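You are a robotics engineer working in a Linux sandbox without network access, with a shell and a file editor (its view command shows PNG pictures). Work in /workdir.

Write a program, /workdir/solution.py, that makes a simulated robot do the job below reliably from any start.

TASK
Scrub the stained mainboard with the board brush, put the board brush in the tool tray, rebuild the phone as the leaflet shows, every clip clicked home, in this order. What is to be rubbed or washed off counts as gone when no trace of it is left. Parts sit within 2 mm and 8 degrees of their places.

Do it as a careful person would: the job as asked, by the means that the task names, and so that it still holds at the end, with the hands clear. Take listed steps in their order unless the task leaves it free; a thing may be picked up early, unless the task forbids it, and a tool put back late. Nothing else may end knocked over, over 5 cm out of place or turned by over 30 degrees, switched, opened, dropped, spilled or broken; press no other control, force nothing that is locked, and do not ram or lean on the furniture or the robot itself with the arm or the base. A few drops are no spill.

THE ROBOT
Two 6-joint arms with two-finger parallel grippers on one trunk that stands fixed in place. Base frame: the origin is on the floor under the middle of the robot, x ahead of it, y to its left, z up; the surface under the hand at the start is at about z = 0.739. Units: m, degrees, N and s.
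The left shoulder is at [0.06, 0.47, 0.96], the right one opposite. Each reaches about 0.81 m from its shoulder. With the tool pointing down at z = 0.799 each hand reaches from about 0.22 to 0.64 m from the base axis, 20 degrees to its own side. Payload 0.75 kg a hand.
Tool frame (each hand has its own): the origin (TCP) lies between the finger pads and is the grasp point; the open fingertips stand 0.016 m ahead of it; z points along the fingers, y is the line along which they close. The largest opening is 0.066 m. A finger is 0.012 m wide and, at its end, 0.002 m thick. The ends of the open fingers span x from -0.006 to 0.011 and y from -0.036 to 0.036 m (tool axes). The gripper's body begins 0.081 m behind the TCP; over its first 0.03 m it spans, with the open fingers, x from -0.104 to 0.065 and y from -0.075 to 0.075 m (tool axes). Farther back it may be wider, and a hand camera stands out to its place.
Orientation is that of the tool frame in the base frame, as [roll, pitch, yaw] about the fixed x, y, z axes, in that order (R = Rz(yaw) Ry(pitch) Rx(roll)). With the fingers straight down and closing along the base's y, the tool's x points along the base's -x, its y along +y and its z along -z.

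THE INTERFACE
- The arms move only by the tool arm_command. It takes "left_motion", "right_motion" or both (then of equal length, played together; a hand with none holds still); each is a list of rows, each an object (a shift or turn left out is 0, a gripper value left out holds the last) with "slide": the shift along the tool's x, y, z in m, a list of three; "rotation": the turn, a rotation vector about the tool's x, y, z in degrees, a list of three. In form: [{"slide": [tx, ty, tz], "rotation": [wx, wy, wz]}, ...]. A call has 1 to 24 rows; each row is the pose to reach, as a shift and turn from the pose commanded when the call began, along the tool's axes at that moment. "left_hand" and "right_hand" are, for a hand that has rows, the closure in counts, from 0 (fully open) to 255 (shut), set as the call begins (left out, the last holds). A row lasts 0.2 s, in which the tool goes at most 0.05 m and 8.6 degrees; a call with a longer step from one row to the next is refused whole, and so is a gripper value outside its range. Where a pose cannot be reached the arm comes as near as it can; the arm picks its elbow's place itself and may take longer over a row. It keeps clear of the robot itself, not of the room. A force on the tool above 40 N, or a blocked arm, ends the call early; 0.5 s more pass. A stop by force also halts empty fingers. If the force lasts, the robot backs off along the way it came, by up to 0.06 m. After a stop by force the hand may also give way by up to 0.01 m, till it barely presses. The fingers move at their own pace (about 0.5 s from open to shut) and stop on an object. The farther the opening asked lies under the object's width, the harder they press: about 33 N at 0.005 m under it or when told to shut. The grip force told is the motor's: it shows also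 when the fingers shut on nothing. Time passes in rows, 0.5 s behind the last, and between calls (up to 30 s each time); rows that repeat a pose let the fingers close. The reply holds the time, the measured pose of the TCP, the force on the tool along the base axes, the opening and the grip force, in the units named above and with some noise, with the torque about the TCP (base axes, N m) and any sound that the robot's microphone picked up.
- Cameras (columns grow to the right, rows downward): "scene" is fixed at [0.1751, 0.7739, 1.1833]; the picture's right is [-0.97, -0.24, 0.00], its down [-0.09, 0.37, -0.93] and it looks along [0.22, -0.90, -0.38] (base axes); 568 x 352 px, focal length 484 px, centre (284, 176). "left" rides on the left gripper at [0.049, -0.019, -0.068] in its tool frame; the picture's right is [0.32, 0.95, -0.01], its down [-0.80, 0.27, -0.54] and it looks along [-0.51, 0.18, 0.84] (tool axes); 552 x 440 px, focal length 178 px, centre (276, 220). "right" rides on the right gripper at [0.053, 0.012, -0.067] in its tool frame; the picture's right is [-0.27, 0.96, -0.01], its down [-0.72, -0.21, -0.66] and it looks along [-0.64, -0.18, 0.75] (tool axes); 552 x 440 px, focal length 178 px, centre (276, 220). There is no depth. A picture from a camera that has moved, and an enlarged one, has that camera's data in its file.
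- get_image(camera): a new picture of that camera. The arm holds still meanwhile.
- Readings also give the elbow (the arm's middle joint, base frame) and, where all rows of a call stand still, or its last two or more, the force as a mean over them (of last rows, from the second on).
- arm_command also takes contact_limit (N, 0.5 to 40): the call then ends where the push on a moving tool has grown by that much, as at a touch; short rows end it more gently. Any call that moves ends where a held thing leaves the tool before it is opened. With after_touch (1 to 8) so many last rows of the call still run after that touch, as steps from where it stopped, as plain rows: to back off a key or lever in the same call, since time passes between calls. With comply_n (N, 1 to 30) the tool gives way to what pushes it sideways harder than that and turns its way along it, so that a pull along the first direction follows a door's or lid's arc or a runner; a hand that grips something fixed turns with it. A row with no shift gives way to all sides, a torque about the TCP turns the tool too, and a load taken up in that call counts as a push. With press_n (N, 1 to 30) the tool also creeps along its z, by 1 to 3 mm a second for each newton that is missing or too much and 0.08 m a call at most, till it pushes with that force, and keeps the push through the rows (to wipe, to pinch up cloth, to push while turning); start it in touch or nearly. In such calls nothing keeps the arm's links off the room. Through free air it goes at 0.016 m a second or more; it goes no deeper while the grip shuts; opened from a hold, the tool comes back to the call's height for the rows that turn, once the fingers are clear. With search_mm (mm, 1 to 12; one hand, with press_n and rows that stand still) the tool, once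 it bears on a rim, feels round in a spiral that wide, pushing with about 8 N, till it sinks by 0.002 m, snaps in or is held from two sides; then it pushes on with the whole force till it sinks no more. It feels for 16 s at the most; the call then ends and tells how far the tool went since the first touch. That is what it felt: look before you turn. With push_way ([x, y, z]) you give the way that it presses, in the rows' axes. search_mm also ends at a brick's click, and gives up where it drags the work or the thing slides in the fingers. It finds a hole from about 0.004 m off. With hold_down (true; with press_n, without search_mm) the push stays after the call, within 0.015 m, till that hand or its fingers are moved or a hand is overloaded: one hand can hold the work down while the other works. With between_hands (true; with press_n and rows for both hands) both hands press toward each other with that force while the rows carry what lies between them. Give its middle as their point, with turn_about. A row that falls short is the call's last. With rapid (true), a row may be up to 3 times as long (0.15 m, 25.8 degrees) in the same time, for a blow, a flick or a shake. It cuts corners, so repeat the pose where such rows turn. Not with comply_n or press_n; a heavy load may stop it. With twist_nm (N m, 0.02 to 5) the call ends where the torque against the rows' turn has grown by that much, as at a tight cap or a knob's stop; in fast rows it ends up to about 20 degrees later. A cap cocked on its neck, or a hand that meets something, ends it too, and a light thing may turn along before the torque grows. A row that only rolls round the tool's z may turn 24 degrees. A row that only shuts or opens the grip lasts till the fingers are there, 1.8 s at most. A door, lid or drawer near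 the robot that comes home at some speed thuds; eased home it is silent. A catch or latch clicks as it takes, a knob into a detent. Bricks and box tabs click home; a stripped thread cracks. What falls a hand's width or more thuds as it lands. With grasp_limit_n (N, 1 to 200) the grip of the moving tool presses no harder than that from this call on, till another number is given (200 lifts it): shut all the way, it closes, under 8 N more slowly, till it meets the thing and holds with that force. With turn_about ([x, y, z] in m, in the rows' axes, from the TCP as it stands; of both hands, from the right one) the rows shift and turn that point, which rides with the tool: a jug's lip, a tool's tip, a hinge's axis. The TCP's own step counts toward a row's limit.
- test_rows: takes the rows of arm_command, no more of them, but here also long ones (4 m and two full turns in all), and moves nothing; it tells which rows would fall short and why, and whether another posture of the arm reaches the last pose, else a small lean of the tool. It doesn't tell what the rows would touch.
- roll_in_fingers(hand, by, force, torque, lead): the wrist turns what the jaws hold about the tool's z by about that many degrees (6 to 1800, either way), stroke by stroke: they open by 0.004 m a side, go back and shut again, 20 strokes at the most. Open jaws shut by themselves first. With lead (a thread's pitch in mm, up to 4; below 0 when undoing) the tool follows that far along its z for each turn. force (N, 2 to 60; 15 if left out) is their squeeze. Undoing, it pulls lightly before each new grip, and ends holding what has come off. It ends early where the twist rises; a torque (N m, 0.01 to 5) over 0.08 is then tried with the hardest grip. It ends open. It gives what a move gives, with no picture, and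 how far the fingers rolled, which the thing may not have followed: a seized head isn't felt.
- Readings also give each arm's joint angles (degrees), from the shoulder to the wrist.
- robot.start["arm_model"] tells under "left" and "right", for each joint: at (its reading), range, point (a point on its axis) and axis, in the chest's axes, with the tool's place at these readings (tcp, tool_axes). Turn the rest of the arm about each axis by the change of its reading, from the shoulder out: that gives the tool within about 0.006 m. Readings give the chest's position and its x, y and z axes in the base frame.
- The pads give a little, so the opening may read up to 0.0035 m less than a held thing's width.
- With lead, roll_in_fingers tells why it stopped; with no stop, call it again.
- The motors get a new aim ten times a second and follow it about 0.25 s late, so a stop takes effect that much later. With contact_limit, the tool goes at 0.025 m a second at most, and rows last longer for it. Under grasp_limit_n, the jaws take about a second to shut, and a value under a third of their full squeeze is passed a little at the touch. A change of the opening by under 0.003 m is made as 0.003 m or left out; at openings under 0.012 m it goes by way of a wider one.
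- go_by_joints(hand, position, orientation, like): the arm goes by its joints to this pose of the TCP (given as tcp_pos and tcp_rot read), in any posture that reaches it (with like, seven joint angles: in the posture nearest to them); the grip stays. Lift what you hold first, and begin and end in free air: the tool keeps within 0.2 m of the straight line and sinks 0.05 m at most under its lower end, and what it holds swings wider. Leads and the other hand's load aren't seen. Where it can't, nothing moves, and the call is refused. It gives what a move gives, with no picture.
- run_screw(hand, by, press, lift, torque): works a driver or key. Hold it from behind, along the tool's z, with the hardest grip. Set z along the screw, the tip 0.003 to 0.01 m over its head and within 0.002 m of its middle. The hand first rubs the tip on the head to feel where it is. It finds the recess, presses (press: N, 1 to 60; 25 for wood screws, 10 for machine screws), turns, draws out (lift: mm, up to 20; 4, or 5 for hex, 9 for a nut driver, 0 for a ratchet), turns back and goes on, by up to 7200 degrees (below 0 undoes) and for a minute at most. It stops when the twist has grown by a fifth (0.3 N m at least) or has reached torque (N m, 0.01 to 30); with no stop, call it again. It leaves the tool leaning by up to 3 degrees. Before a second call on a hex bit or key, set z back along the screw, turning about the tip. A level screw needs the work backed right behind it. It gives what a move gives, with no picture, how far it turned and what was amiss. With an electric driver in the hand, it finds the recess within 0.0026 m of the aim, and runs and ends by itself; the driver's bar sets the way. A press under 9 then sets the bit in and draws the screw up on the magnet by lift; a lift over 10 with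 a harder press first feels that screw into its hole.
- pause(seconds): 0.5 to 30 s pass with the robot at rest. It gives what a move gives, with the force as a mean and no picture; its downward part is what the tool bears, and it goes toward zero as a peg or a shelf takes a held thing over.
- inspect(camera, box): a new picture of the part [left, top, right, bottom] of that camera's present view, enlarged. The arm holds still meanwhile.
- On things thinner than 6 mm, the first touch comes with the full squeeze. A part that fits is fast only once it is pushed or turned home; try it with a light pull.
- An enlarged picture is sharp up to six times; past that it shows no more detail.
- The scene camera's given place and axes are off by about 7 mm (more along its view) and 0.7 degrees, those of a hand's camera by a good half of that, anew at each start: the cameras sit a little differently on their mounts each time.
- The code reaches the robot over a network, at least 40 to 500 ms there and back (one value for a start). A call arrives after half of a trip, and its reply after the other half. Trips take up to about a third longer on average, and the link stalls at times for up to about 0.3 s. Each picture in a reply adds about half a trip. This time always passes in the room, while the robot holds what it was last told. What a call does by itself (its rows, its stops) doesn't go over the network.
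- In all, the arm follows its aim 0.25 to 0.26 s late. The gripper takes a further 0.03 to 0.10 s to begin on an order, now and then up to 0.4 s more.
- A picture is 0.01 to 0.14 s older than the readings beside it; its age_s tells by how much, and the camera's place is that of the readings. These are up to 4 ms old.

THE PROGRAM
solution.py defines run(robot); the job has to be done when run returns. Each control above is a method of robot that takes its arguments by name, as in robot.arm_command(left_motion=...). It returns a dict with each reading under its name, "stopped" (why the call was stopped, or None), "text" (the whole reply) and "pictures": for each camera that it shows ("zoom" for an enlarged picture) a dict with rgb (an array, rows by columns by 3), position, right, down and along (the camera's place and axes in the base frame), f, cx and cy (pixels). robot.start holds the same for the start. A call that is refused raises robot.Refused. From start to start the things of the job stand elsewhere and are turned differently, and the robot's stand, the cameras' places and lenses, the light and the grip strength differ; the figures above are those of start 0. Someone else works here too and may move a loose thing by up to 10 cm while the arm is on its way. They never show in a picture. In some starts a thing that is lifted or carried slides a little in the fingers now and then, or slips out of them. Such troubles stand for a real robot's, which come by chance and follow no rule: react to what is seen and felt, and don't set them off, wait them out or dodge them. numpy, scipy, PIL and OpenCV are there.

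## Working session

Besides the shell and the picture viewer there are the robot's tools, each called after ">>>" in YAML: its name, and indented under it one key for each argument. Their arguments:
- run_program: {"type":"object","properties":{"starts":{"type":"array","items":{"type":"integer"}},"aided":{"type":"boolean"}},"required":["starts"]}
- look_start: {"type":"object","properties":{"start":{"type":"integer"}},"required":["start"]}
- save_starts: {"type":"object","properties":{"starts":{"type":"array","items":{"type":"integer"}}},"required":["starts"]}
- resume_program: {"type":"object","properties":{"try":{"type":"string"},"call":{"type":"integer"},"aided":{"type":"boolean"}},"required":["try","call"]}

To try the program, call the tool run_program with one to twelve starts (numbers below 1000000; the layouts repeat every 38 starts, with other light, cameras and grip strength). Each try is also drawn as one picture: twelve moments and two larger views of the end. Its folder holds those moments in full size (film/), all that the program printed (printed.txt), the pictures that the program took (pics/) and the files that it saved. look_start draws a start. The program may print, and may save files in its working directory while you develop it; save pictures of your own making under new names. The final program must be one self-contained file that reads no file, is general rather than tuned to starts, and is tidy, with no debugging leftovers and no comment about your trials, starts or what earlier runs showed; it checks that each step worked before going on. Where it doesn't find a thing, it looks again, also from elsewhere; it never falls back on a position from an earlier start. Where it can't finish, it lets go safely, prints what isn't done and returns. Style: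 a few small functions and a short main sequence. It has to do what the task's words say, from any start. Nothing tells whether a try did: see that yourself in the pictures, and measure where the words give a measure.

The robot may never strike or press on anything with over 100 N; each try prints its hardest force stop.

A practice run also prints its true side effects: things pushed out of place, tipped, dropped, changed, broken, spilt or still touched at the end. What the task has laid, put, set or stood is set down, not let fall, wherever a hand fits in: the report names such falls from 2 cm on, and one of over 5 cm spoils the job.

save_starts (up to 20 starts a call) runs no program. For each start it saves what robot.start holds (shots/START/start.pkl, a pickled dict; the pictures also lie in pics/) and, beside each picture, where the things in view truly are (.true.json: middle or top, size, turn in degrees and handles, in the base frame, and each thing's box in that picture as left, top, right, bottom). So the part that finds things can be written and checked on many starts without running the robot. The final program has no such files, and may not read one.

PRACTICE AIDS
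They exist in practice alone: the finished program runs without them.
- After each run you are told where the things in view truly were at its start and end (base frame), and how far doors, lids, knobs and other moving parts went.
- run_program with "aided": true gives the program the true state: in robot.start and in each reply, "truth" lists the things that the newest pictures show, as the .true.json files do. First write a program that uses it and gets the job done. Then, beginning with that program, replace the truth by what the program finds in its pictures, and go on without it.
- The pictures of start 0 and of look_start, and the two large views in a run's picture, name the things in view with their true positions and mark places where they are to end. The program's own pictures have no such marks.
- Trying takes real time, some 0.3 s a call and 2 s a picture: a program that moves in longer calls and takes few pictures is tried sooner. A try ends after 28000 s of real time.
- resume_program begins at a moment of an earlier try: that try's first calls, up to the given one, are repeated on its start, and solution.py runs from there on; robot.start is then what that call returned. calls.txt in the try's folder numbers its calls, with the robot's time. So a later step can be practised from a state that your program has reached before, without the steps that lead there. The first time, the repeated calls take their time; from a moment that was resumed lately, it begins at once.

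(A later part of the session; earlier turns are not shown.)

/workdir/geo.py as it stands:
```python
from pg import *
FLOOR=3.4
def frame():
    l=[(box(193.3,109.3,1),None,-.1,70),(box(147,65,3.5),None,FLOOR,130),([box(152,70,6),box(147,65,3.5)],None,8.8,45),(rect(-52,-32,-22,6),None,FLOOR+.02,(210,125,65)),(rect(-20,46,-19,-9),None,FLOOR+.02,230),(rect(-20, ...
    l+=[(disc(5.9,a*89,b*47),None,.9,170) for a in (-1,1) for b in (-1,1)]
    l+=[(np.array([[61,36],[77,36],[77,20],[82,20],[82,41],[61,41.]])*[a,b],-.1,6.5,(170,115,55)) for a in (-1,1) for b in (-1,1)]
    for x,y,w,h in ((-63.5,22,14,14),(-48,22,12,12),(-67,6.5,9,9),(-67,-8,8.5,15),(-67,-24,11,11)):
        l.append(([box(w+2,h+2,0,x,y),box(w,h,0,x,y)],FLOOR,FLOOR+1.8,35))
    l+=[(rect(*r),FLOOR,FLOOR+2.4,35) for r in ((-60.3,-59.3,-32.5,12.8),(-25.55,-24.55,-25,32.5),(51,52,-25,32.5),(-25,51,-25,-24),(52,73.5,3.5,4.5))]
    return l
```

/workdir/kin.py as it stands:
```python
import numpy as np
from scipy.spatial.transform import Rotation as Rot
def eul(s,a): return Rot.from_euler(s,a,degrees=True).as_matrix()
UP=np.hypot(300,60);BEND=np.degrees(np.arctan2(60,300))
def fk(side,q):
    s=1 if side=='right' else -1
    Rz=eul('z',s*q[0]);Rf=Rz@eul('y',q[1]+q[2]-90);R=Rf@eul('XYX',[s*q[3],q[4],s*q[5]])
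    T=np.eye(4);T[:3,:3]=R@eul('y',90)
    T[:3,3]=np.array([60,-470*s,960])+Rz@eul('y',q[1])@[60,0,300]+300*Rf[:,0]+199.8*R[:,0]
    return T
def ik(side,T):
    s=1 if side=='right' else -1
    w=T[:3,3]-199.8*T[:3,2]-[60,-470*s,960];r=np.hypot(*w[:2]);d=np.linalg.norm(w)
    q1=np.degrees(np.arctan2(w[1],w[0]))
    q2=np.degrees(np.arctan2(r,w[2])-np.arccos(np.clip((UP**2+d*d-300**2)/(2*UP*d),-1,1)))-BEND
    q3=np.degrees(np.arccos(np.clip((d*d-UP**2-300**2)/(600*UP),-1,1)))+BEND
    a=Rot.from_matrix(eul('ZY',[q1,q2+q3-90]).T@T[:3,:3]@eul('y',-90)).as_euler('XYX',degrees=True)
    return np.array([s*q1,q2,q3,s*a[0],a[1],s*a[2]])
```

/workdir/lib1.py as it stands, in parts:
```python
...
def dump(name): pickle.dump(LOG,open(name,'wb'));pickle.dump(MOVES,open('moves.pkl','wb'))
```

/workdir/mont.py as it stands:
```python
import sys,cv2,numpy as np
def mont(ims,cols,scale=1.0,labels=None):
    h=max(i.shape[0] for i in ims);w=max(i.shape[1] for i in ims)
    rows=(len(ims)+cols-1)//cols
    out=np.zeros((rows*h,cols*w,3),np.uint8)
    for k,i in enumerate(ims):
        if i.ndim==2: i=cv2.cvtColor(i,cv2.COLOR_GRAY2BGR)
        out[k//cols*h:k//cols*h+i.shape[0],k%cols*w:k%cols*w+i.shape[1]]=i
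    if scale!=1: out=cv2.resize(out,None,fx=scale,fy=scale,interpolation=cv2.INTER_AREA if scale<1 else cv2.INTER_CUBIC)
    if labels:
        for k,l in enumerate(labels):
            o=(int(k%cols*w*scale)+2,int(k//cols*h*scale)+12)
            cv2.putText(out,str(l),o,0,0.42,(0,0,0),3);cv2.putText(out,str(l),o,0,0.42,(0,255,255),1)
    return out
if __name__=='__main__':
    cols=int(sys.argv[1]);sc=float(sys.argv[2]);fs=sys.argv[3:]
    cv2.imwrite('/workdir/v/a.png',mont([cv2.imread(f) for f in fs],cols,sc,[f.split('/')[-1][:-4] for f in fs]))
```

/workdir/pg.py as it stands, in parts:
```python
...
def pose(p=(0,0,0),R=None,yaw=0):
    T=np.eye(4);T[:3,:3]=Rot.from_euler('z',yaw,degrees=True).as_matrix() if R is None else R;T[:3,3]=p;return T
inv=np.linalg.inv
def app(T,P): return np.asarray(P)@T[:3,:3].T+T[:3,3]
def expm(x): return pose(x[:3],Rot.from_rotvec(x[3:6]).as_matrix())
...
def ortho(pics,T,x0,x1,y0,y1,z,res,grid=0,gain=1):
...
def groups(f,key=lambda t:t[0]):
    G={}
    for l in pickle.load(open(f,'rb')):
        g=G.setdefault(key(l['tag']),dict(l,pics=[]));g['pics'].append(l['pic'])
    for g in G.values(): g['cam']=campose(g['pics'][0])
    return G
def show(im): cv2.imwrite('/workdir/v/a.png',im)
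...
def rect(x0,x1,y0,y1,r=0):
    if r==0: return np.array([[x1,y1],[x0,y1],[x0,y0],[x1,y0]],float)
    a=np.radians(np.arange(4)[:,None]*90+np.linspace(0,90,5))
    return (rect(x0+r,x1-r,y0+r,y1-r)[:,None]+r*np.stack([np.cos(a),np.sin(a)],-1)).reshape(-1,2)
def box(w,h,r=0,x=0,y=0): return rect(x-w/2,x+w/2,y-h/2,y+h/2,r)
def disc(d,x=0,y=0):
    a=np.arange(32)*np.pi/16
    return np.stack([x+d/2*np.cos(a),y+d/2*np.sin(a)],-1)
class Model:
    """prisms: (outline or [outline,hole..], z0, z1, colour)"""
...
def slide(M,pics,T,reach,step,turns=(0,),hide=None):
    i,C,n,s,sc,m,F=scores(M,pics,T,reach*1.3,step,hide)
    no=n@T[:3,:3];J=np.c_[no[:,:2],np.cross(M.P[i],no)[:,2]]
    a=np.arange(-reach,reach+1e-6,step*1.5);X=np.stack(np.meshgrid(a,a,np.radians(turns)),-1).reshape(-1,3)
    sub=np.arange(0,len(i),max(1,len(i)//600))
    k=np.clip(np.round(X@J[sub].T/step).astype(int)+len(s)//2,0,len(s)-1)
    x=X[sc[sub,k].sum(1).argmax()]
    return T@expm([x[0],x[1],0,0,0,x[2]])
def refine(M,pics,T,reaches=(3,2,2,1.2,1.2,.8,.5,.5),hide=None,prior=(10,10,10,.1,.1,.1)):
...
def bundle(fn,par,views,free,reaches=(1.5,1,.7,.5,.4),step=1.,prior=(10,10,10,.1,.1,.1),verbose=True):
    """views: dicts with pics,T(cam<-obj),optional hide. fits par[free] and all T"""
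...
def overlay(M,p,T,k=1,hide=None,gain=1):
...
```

View /workdir/v/a.png

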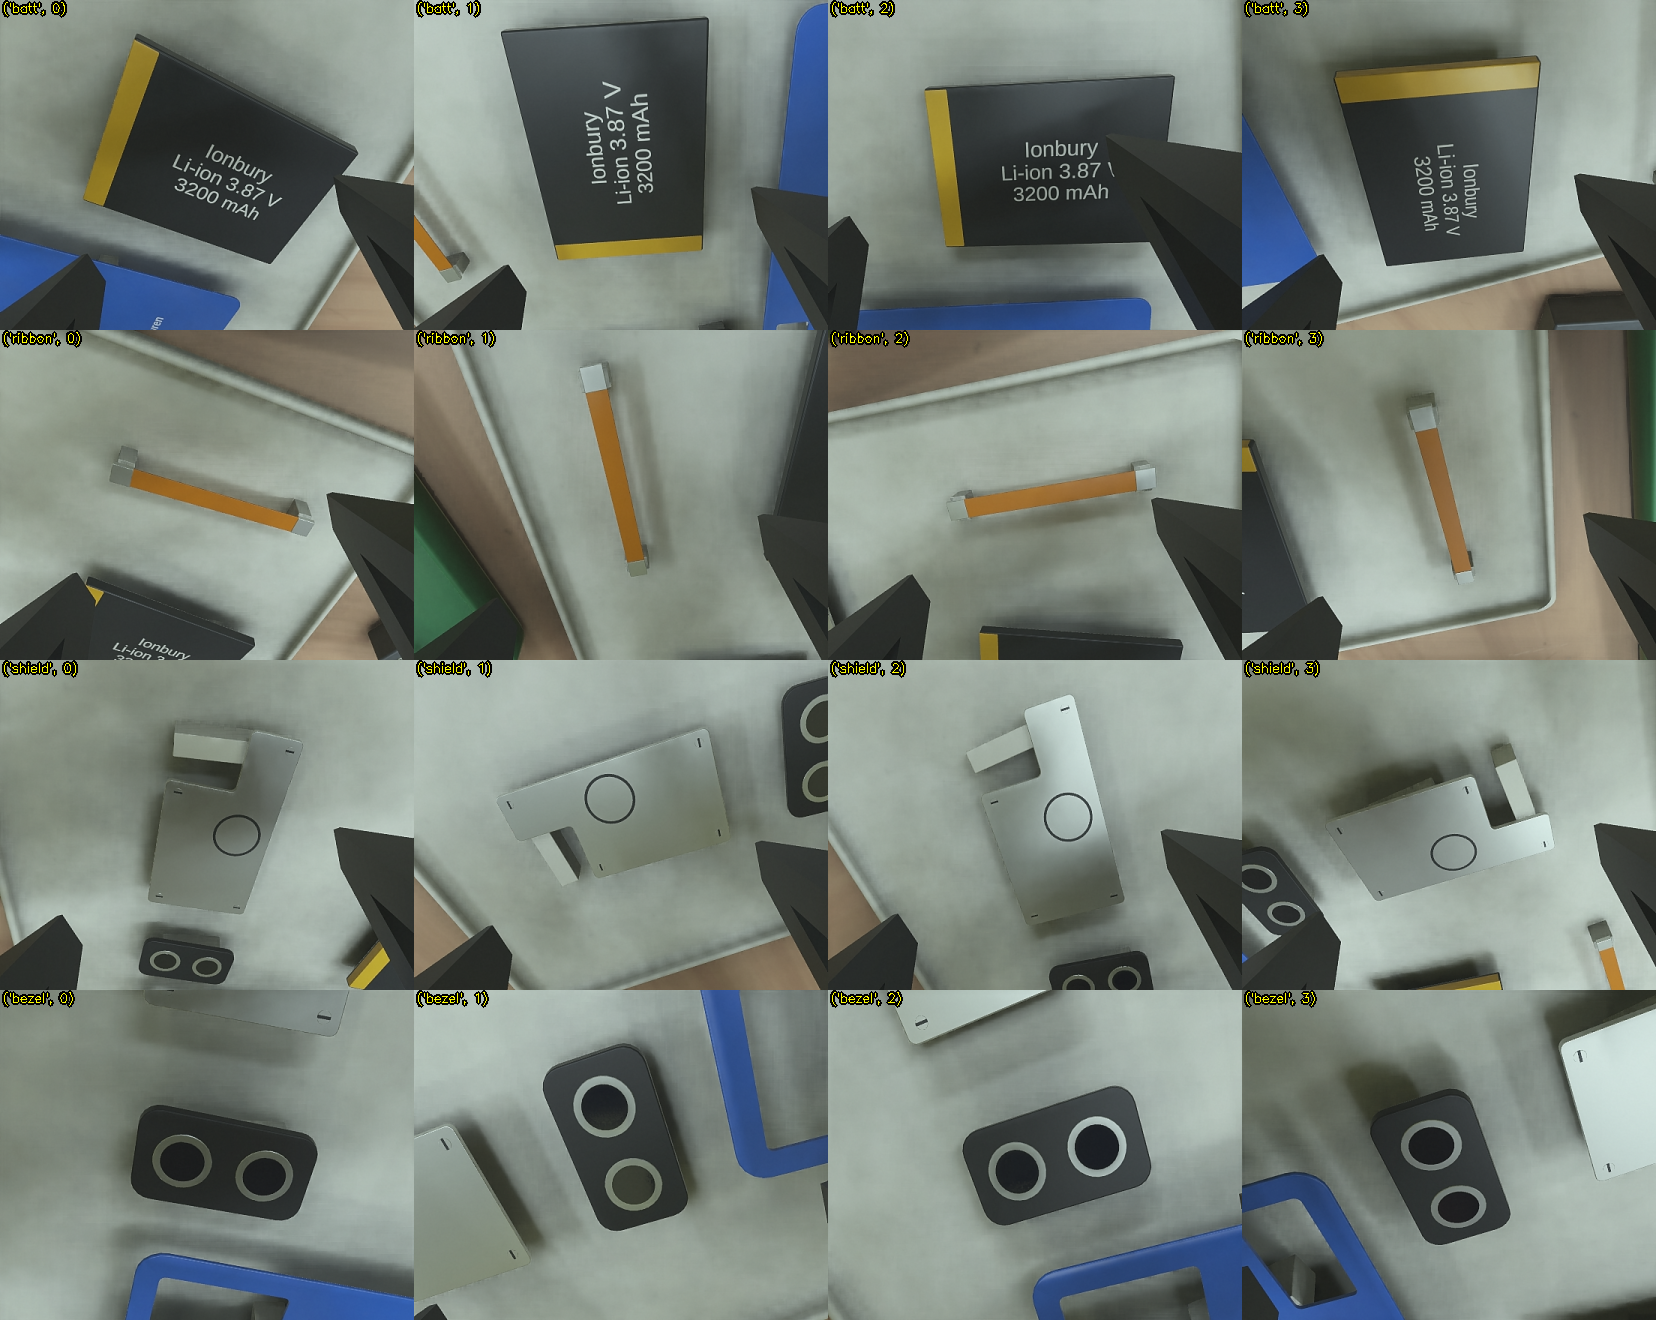

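```bash
cd /workdir && cat > b4.py <<'E'
from pg import *
from kin import fk
from scipy.optimize import least_squares
G=groups('runs/012_start36/parts.pkl')
TR=pickle.load(open('runs/012_start36/truth.pkl','rb'))
C=[(2,'board shield',(6,3),[(236,835),(609,798),(1068,817),(1453,852)]),
(3,'camera bezel',(-8,0),[(181,1161),(633,1184),(1017,1171),(1430,1145)]),
(3,'camera bezel',(8,0),[(264,1176),(604,1106),(1096,1146),(1458,1207)]),
(0,'flat battery',(-37,27.5),[(134,41),(556,259),(925,91),(1540,63)]),
(0,'flat battery',(-37,-27.5),[(84,199),(702,249),(946,246),(1335,78)]),
(0,'flat battery',(37,27.5),[(357,153),(501,34),(1174,78),(1523,250)])]
obs=[]
for i,(r,n,o,l) in enumerate(C):
    for k,u in enumerate(l):
        g=G[n,k,'right'];p=g['pics'][1];u=np.array(u)/.75-[552*k,440*r]
        obs.append((i,g,(u-[p['cx'],p['cy']])/p['f'],app(pose(np.r_[TR[n]['centre'][:2],TR[n]['foot_top_z'][1]]*1000,yaw=TR[n]['yaw']),[*o,0])))
X=inv(g['Tt'])@g['cam']
def cam(x,g): return fk('right',g['q']+x[:6])@X@expm(np.r_[x[6:9],np.radians(x[9:12])])
def res(x):
    out=[]
    for r,g,u,P in obs:
        c=app(inv(cam(x,g)),P+x[12+3*r:15+3*r]);out+=list((c[:2]-u*c[2])/.2)
    return np.r_[out,x[:6]/3,x[6:9]/4,x[9:12]/.5,x[12:]/.6]
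s=least_squares(res,np.zeros(30));print(s.x[:12],s.x[12:]);print(s.fun[:48]*.2)
np.save('v/cal_right36.npy',s.x[:12])
E
python3 b4.py
cat > d36.py <<'E'
from pg import *
from kin import fk
G=groups('runs/012_start36/parts.pkl')
TR=pickle.load(open('runs/012_start36/truth.pkl','rb'))
for g in G.values():
    x=np.load('v/cal_%s36.npy'%g['side']);g['X']=inv(g['Tt'])@g['cam'];g['camc']=fk(g['side'],g['q']+x[:6])@g['X']@expm(np.r_[x[6:9],np.radians(x[9:12])])
def place(n): return pose(np.r_[TR[n]['centre'][:2],TR[n]['foot_top_z'][0]]*1000,yaw=TR[n]['yaw'])
def top(n,k,w,h,z,res,grid,gain=1.3):
    g=[g for key,g in G.items() if key[:2]==(n,k)][0]
    return ortho(g['pics'],inv(g['camc'])@place(n),-w,w,-h,h,z,res,grid,gain)
E
python3 -c "
from d36 import *
show(mont([top('stained mainboard',4,40,40,1.2,.1,5),top('stained mainboard',2,40,40,1.2,.1,5)],2))"
```

```text
[ 0.18 -0.   -0.25 -1.07  1.02 -0.65  0.6  -1.25 -0.73  0.15 -0.22 -0.19] [ 1.59 -0.31  0.2  -0.81 -0.19 -0.   -0.92 -0.48  0.27  0.48  0.93  0.09 -1.59  1.17 -0.51  0.07 -1.87  0.36]
[ 0.27 -0.33  0.18  0.11  0.04  0.57  0.53 -0.08 -0.03  0.01 -0.06 -0.09  0.02  0.25  0.13 -0.05 -0.15  0.04 -0.18 -0.05  0.23  0.27  0.12 -0.14  0.08 -0.29  0.52  0.09
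 -0.26 -0.35 -0.14  0.35 -0.22 -0.26 -0.18 -0.05 -0.03  0.02 -0.46  0.34 -0.15  0.03 -0.   -0.33 -0.22 -0.26 -0.04  0.2 ]
```

View /workdir/v/a.png

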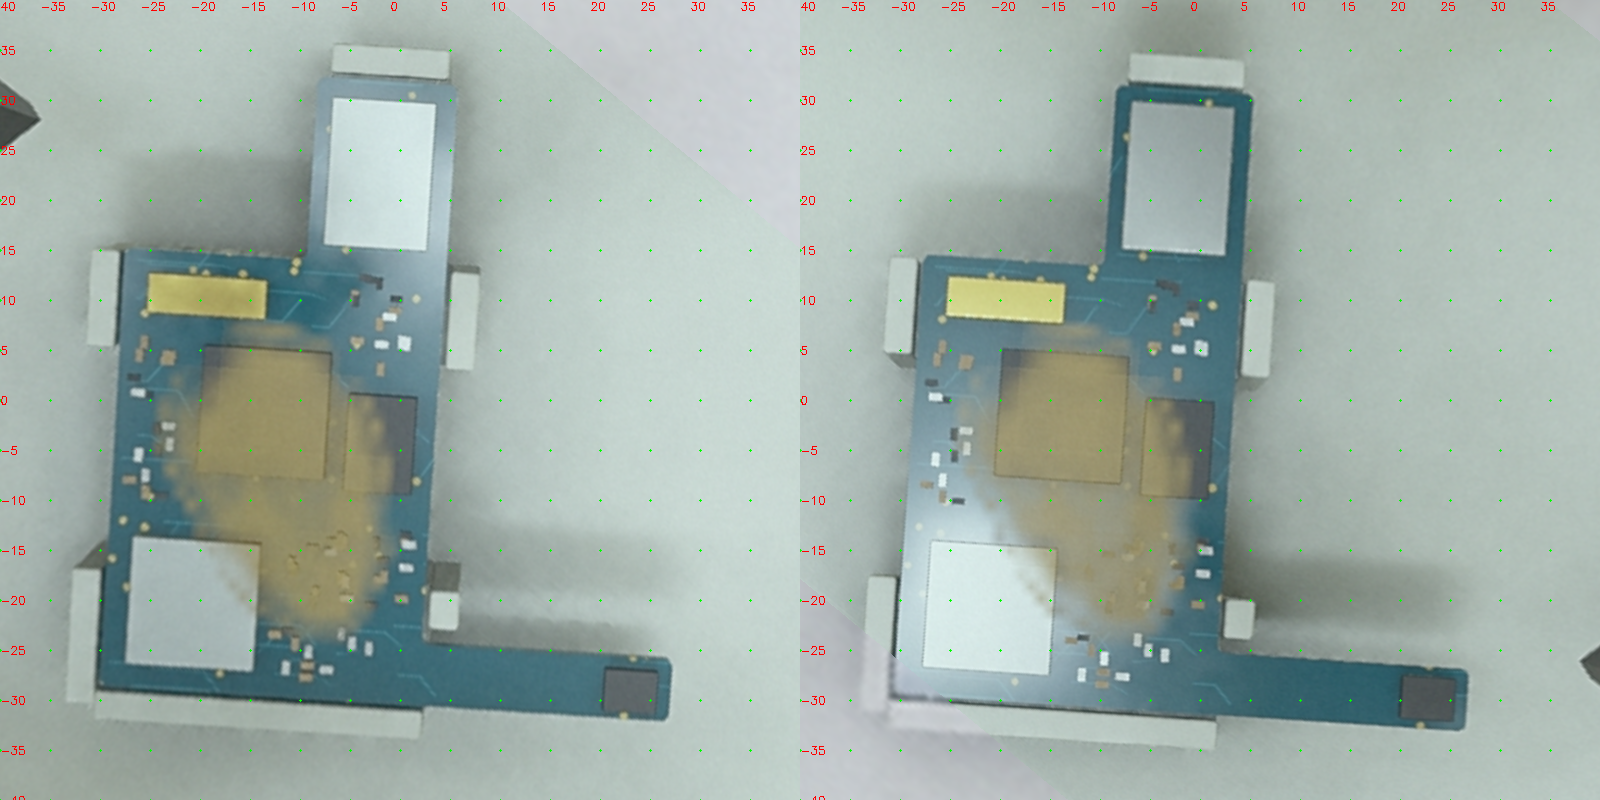

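```bash
cd /workdir && python3 -c "
from d36 import *
a=mont([top('charging board',4,20,20,1,.08,5),top('loudspeaker',4,20,20,4.5,.08,5),top('camera bezel',4,20,20,2,.08,5)],3)
b=mont([top(n,4,10,10,z,.08,2.5) for n,z in (('fingerprint sensor',2),('selfie camera',3),('earpiece',4),('coin motor',4),('main camera',4),('wide camera',4))],6)
c=np.hstack([top('board shield',4,25,35,1,.125,5),top('link ribbon',4,37.5,35,1,.125,5),top('flat battery',4,43.75,49,5,.175,10)])
print(a.shape,b.shape,c.shape)
show(np.vstack([a,b,c[:,:1500]]))"
```

```text
(500, 1500, 3) (250, 1500, 3) (560, 1501, 3)
```

View /workdir/v/a.png

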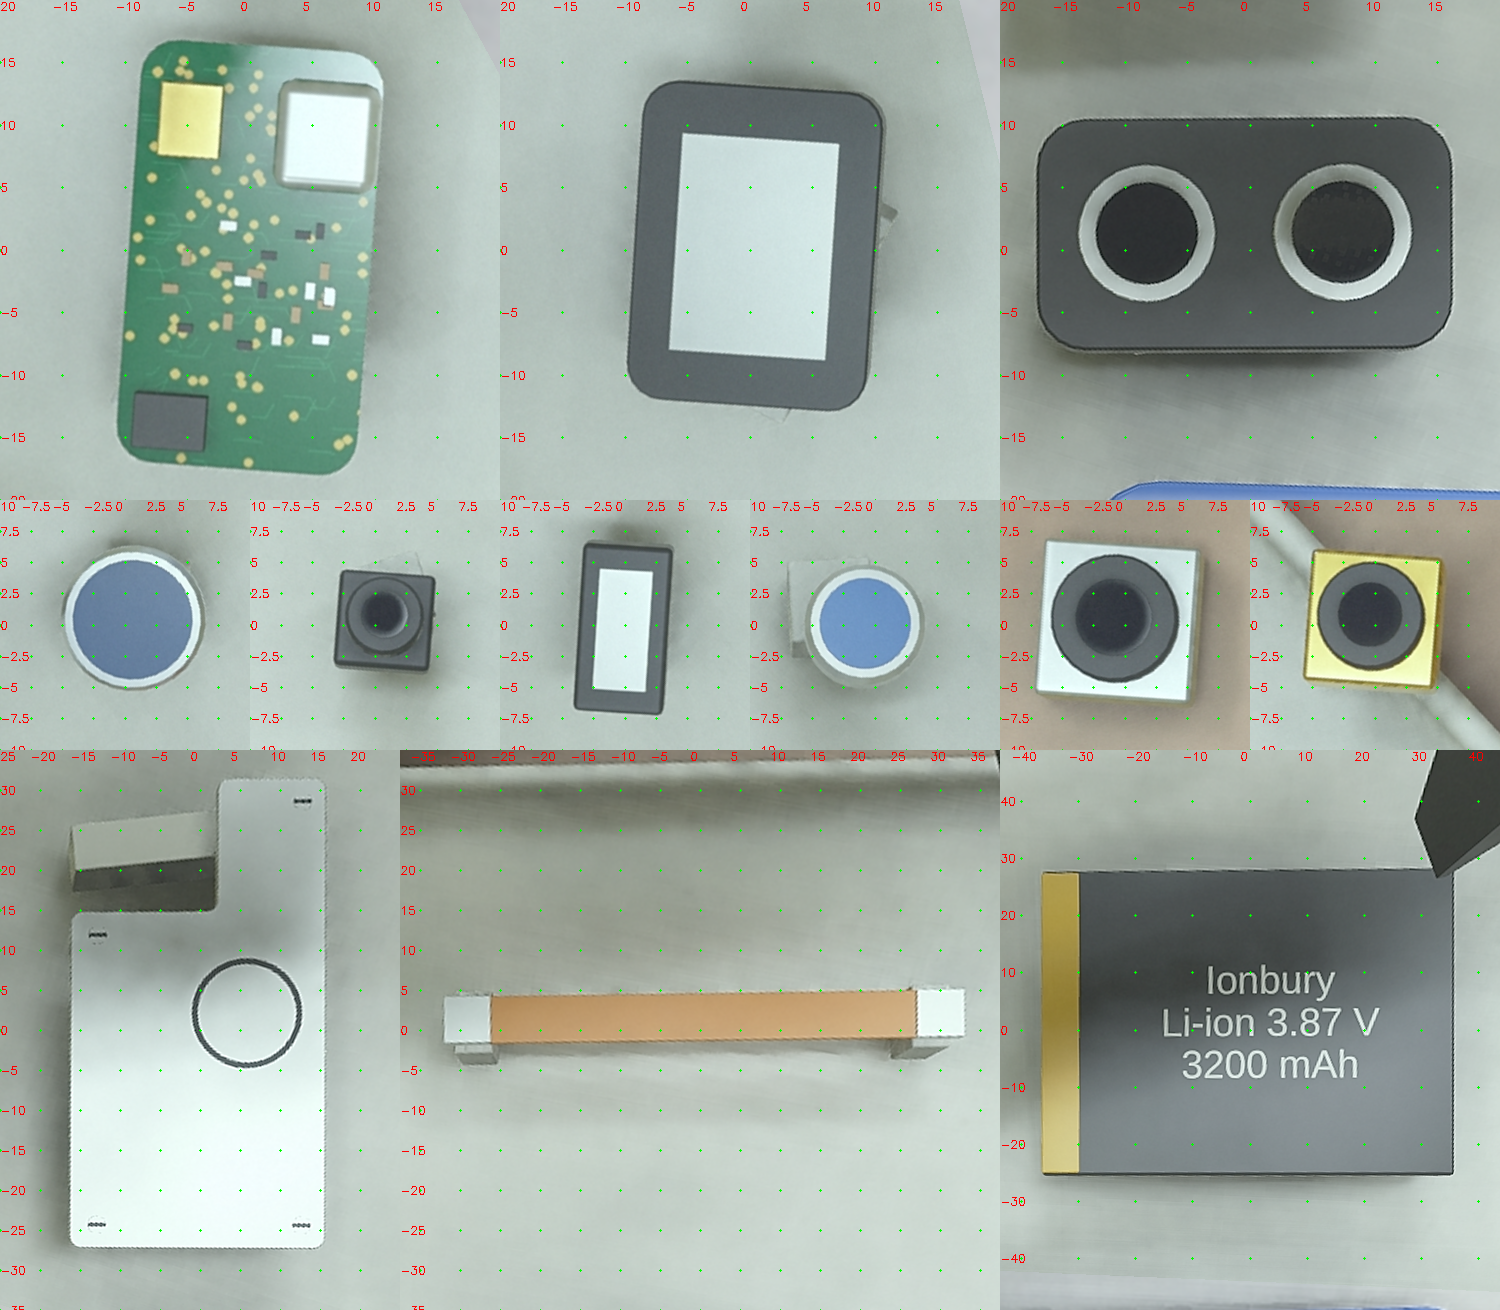

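```bash
cd /workdir && python3 -c "
from d36 import *
a=np.vstack([top('back cover',4,96,42,2,.125,10),top('board brush',4,96,16,15,.125,10),top('board brush',3,96,22,15,.125,10),top('board brush',0,96,22,15,.125,10)])
cv2.imwrite('v/b.png',a)"
```

```text
(no output)
```

View /workdir/v/b.png

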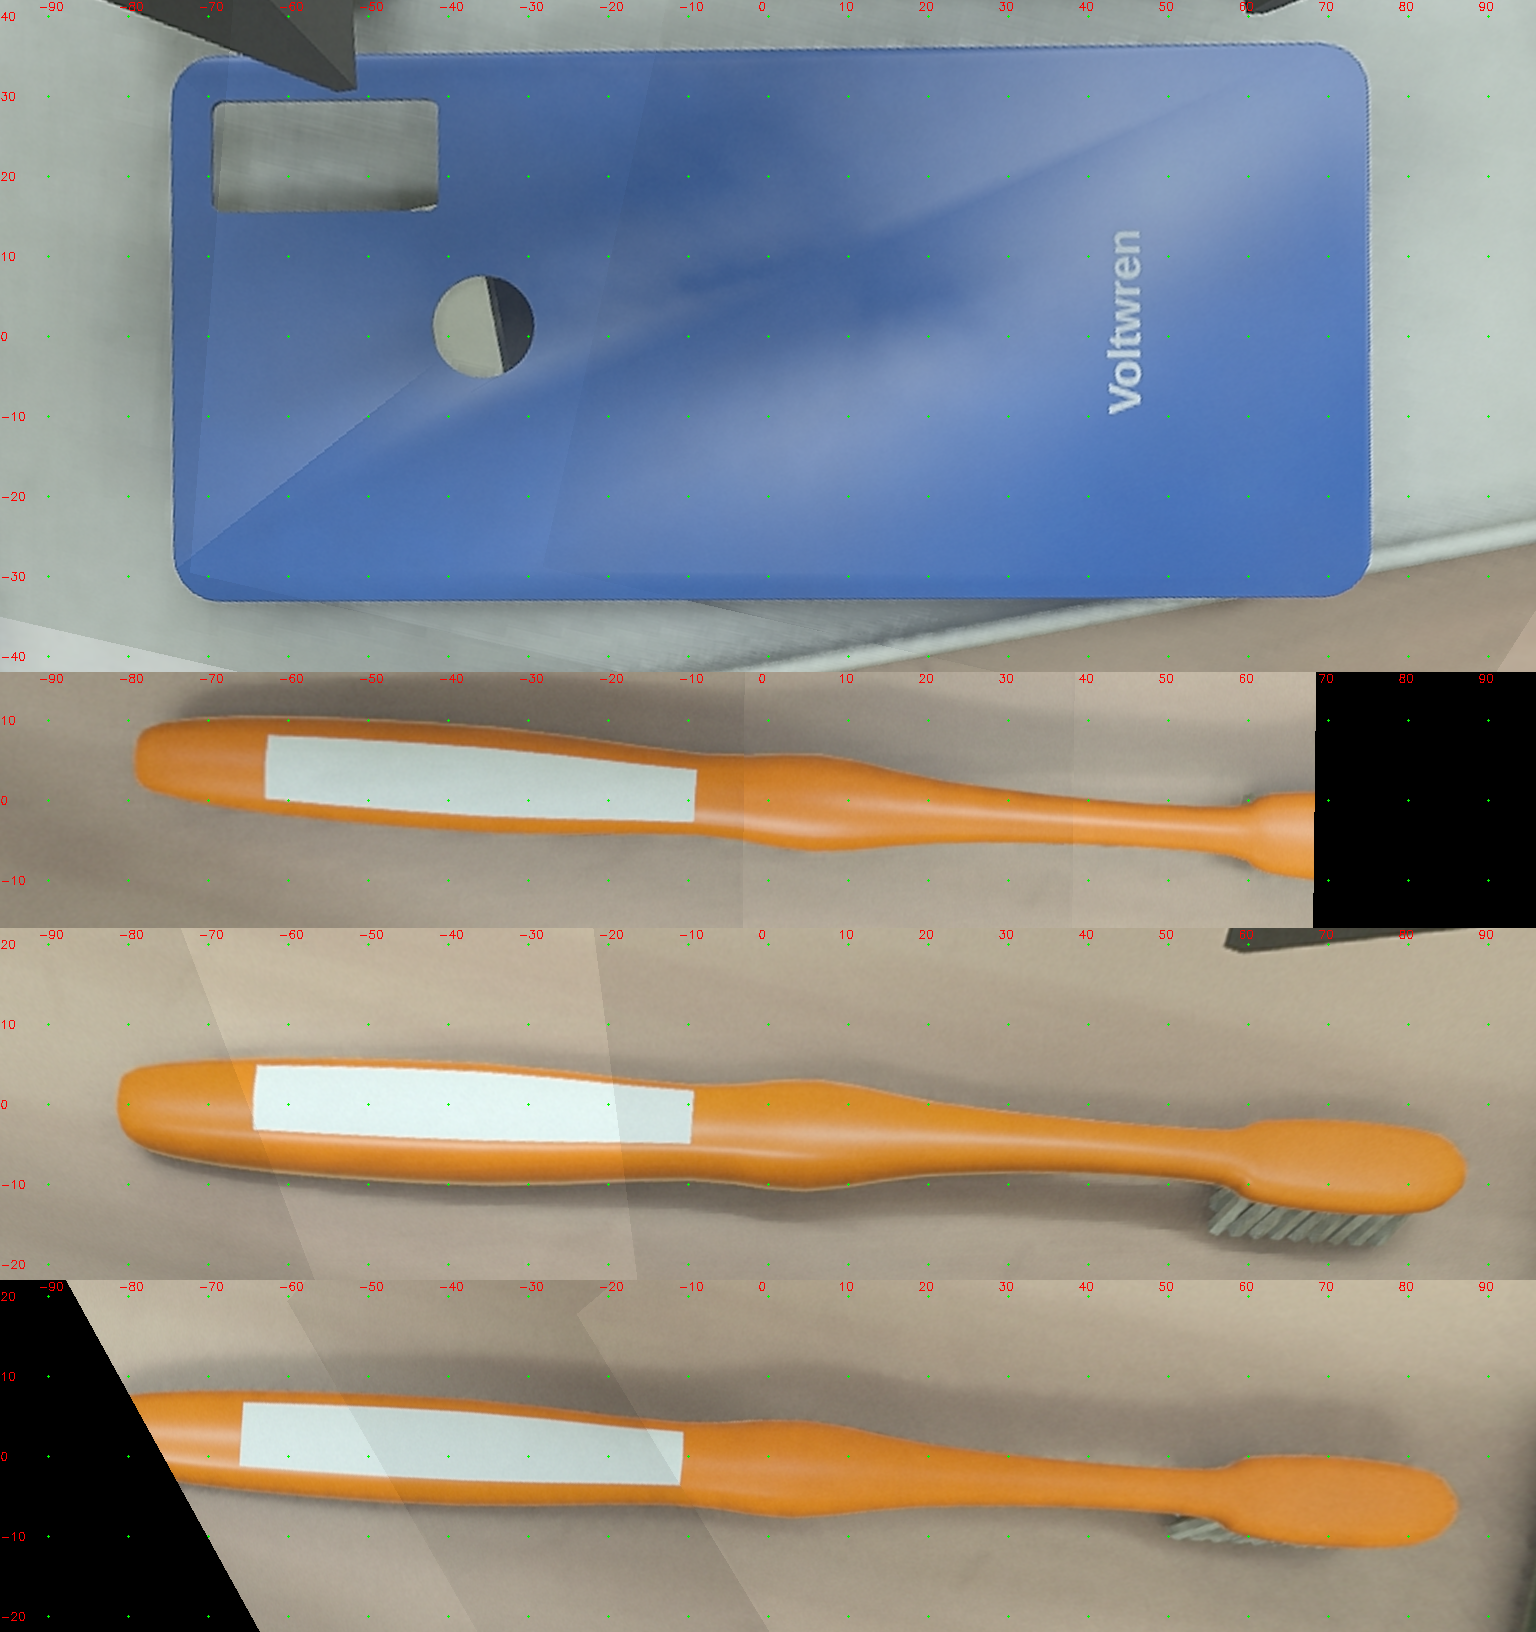

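```bash
cd /workdir && cat > parts0.py <<'E'
from pg import *
A=lambda *p:np.array(p,float).reshape(-1,2)
TEAL=(35,85,105);GREEN=(40,110,65);GOLD=(190,160,60);BLUE=(55,90,170);DARK=48
D={}
def reg(n):
    def f(fn):
        import inspect
        D[n]=(fn,{k:v.default for k,v in inspect.signature(fn).parameters.items()});return fn
    return f
@reg('fingerprint sensor')
def _(d=12.,h=1.8,d2=10.): return [(disc(d),0,h,None),(disc(d2),None,h+.02,BLUE)]
@reg('coin motor')
def _(d=10.,h=3.6,d2=7.6): return [(disc(d),0,h,None),(disc(d2),None,h+.02,BLUE)]
@reg('selfie camera')
def _(w=8.,h=3.2,d2=6.2,h2=5.,d3=3.9): return [(box(w,w),0,h,DARK),(disc(d2),h,h2,DARK),(disc(d3),None,h2+.02,25)]
@reg('main camera')
def _(w=13.,h=4.5,d2=10.2,h2=7.,d3=6.): return [(box(w,w),0,h,None),(disc(d2),h,h2,DARK),(disc(d3),None,h2+.02,25)]
@reg('wide camera')
def _(w=11.,h=4.2,d2=8.6,h2=6.4,d3=5.2): return [(box(w,w),0,h,GOLD),(disc(d2),h,h2,DARK),(disc(d3),None,h2+.02,25)]
@reg('earpiece')
def _(l=14.,w=7.5,h=3.8,w2=4.3,l2=10.): return [(box(w,l,.5),0,h,DARK),(box(w2,l2),None,h+.02,170)]
@reg('loudspeaker')
def _(l=27.,w=20.,h=4.8,w2=13.,l2=18.,r=3.5): return [(box(w,l,r),0,h,DARK),(box(w2,l2),None,h+.02,170)]
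@reg('camera bezel')
def _(w=34.,l=19.,h=1.6,h2=2.1,r=4.,d=11.,d2=8.2,x=7.9): return [(box(w,l,r),0,h,DARK)]+[p for s in(-1,1) for p in((disc(d,s*x),None,h2,170),(disc(d2,s*x),None,h2+.02,30))]
@reg('charging board')
def _(l=35.,w=20.,h=1.2,r=3.,gx=-5.,gy=11.,gw=5.,gl=6.,gz=2.,kx=-5.5,ky=-14.,kw=6.,kl=4.6,kz=2.,ux=6.,uy=10.5,uw=8.,ul=8.6,uz=3.5):
    return [(box(w,l,r),0,h,GREEN),(box(gw,gl,0,gx,gy),h,gz,GOLD),(box(kw,kl,0,kx,ky),h,kz,DARK),(box(uw,ul,1,ux,uy),h,uz,170)]
@reg('flat battery')
def _(w=74.,l=55.,h=4.8,x=-30.5): return [(box(w,l,.5),0,h,DARK),(rect(-w/2,x,-l/2,l/2),None,h+.02,GOLD)]
@reg('link ribbon')
def _(w=66.,l=6.,x=27.,h=1.8,z0=1.3): return [(box(2*x,l),z0,h-.1,(200,125,50))]+[(box(w/2-x,l,0,s*(w/2+x)/2),0,h,None) for s in(-1,1)]
@reg('board shield')
def _(l=60.,w=32.5,nx=2.3,ny=13.,cx=6.2,cy=0.,d=14.2,d2=12.8,h=.8,h2=1.3,sx=13.,sy=27.,sy2=10.,sz=1.3):
    o=A(w/2,l/2,nx,l/2,nx,ny,-w/2,ny,-w/2,-l/2,w/2,-l/2)
    return [(o,0,h,None),([disc(d,cx,cy),disc(d2,cx,cy)],None,h2,DARK)]+[(box(2.2,.5,0,*p),None,sz,DARK) for p in((sx,sy),(sx,-sy),(-sx,-sy),(-sx,sy2))]
@reg('back cover')
def _(w=150.,l=68.4,r=6.,h=1.6,x0=-69.7,x1=-41.5,y0=15.,y1=29.,cx=-36.,d=12.7): return [([box(w,l,r),rect(x0,x1,y0,y1,1),disc(d,cx)],0,h,BLUE)]
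@reg('stained mainboard')
def _(l=64.,w=58.6,bx=4.,nx=-10.3,ny=13.2,ly=-25.2,h=1.2,ax=-3.1,ay=22.3,aw=10.5,al=15.,az=2.4,cx=-20.,cy=-22.5,cw=13.,cz=2.4,gx=-20.3,gy=8.6,gw=12.,gl=4.,gz=2.2,kx=25.2,ky=-28.7,kw=5.5,kl=4.5,kz=2.2):
    o=A(bx,l/2,nx,l/2,nx,ny,-w/2,ny,-w/2,-l/2,w/2,-l/2,w/2,ly,bx,ly)
    return [(o,0,h,TEAL),(box(aw,al,0,ax,ay),h,az,170),(box(cw,cw,0,cx,cy),h,cz,170),(box(gw,gl,0,gx,gy),h,gz,GOLD),(box(kw,kl,0,kx,ky),h,kz,DARK)]
E
cat > b5.py <<'E'
from d36 import *
from parts0 import D
import geo,time
out={};ims=[]
for n,(fn,par) in list(D.items())+[('phone frame',(geo.frame,{}))]:
    t=time.time()
    V=[g for k,g in G.items() if k[0]==n];big=max(TR[n]['size'])>.05
    M=Model(fn(**par),1 if big else .5)
    for g in V:
        T=inv(g['camc'])@place(n)
        T=slide(M,g['pics'],T,3,.25,np.arange(-4,4.1,1))
        g['T'],q=refine(M,g['pics'],T,(1.5,1,.8,.5),prior=(3,3,3,.01,.01,.05))
    print(n,end=' ')
    if par: par=bundle(fn,dict(par),V,list(par)[1:],reaches=(.8,.6,.5,.4,.3),step=1 if big else .4,prior=(10,10,10,.1,.1,.1) if big else (10,10,10,.002,.002,.05))
    out[n]=par
    ims.append(overlay(Model(fn(**par),.5),V[3]['pics'][1],V[3]['T'],gain=1.3))
pickle.dump((out,{k:g['T'] for k,g in G.items() if 'T' in g}),open('v/fit36.pkl','wb'))
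show(mont(ims,4,.9))
E
time python3 b5.py
```

```text
fingerprint sensor rms 0.051 h=1.18, d2=10.75
coin motor rms 0.036 h=4.63, d2=8.44
selfie camera rms 0.031 h=1.74, d2=5.82, h2=4.36, d3=3.75
main camera rms 0.039 h=4.66, d2=10.98, h2=6.89, d3=6.67
wide camera rms 0.033 h=5.69, d2=9.55, h2=7.33, d3=5.62
earpiece rms 0.039 w=7.51, h=3.29, w2=4.43, l2=10.23
loudspeaker rms 0.034 w=20.34, h=4.42, w2=13.23, l2=18.34, r=3.05
camera bezel rms 0.026 l=19.05, h=1.67, h2=2.00, r=3.98, d=11.14, d2=8.38, x=7.99
charging board rms 0.027 w=19.95, h=0.00, r=2.99, gx=-5.55, gy=11.02, gw=4.92, gl=5.96, gz=0.80, kx=-5.56, ky=-13.85, kw=6.18, kl=4.52, kz=0.95, ux=6.11, uy=10.59, uw=7.43, ul=8.76, uz=1.40
flat battery rms 0.036 l=54.96, h=4.01, x=-30.26
link ribbon rms 0.026 l=6.05, x=27.14, h=1.60, z0=1.51
board shield rms 0.031 w=32.45, nx=2.55, ny=12.99, cx=6.27, cy=0.00, d=14.13, d2=12.58, h=1.36, h2=1.49, sx=12.79, sy=27.11, sy2=10.01, sz=1.49
back cover rms 0.031 l=69.08, r=5.92, h=0.00, x0=-69.63, x1=-41.07, y0=14.71, y1=28.58, cx=-35.45, d=12.87
stained mainboard rms 0.036 w=58.31, bx=3.64, nx=-10.30, ny=13.10, ly=-24.95, h=0.01, ax=-3.48, ay=22.06, aw=10.25, al=14.60, az=1.20, cx=-19.44, cy=-22.02, cw=12.70, cz=1.27, gx=-19.90, gy=8.87, gw=11.65, gl=3.86, gz=0.97, kx=24.84, ky=-28.39, kw=5.15, kl=4.67, kz=1.71
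phone frame 
real	0m9.916s
user	0m12.364s
sys	0m0.898s
```

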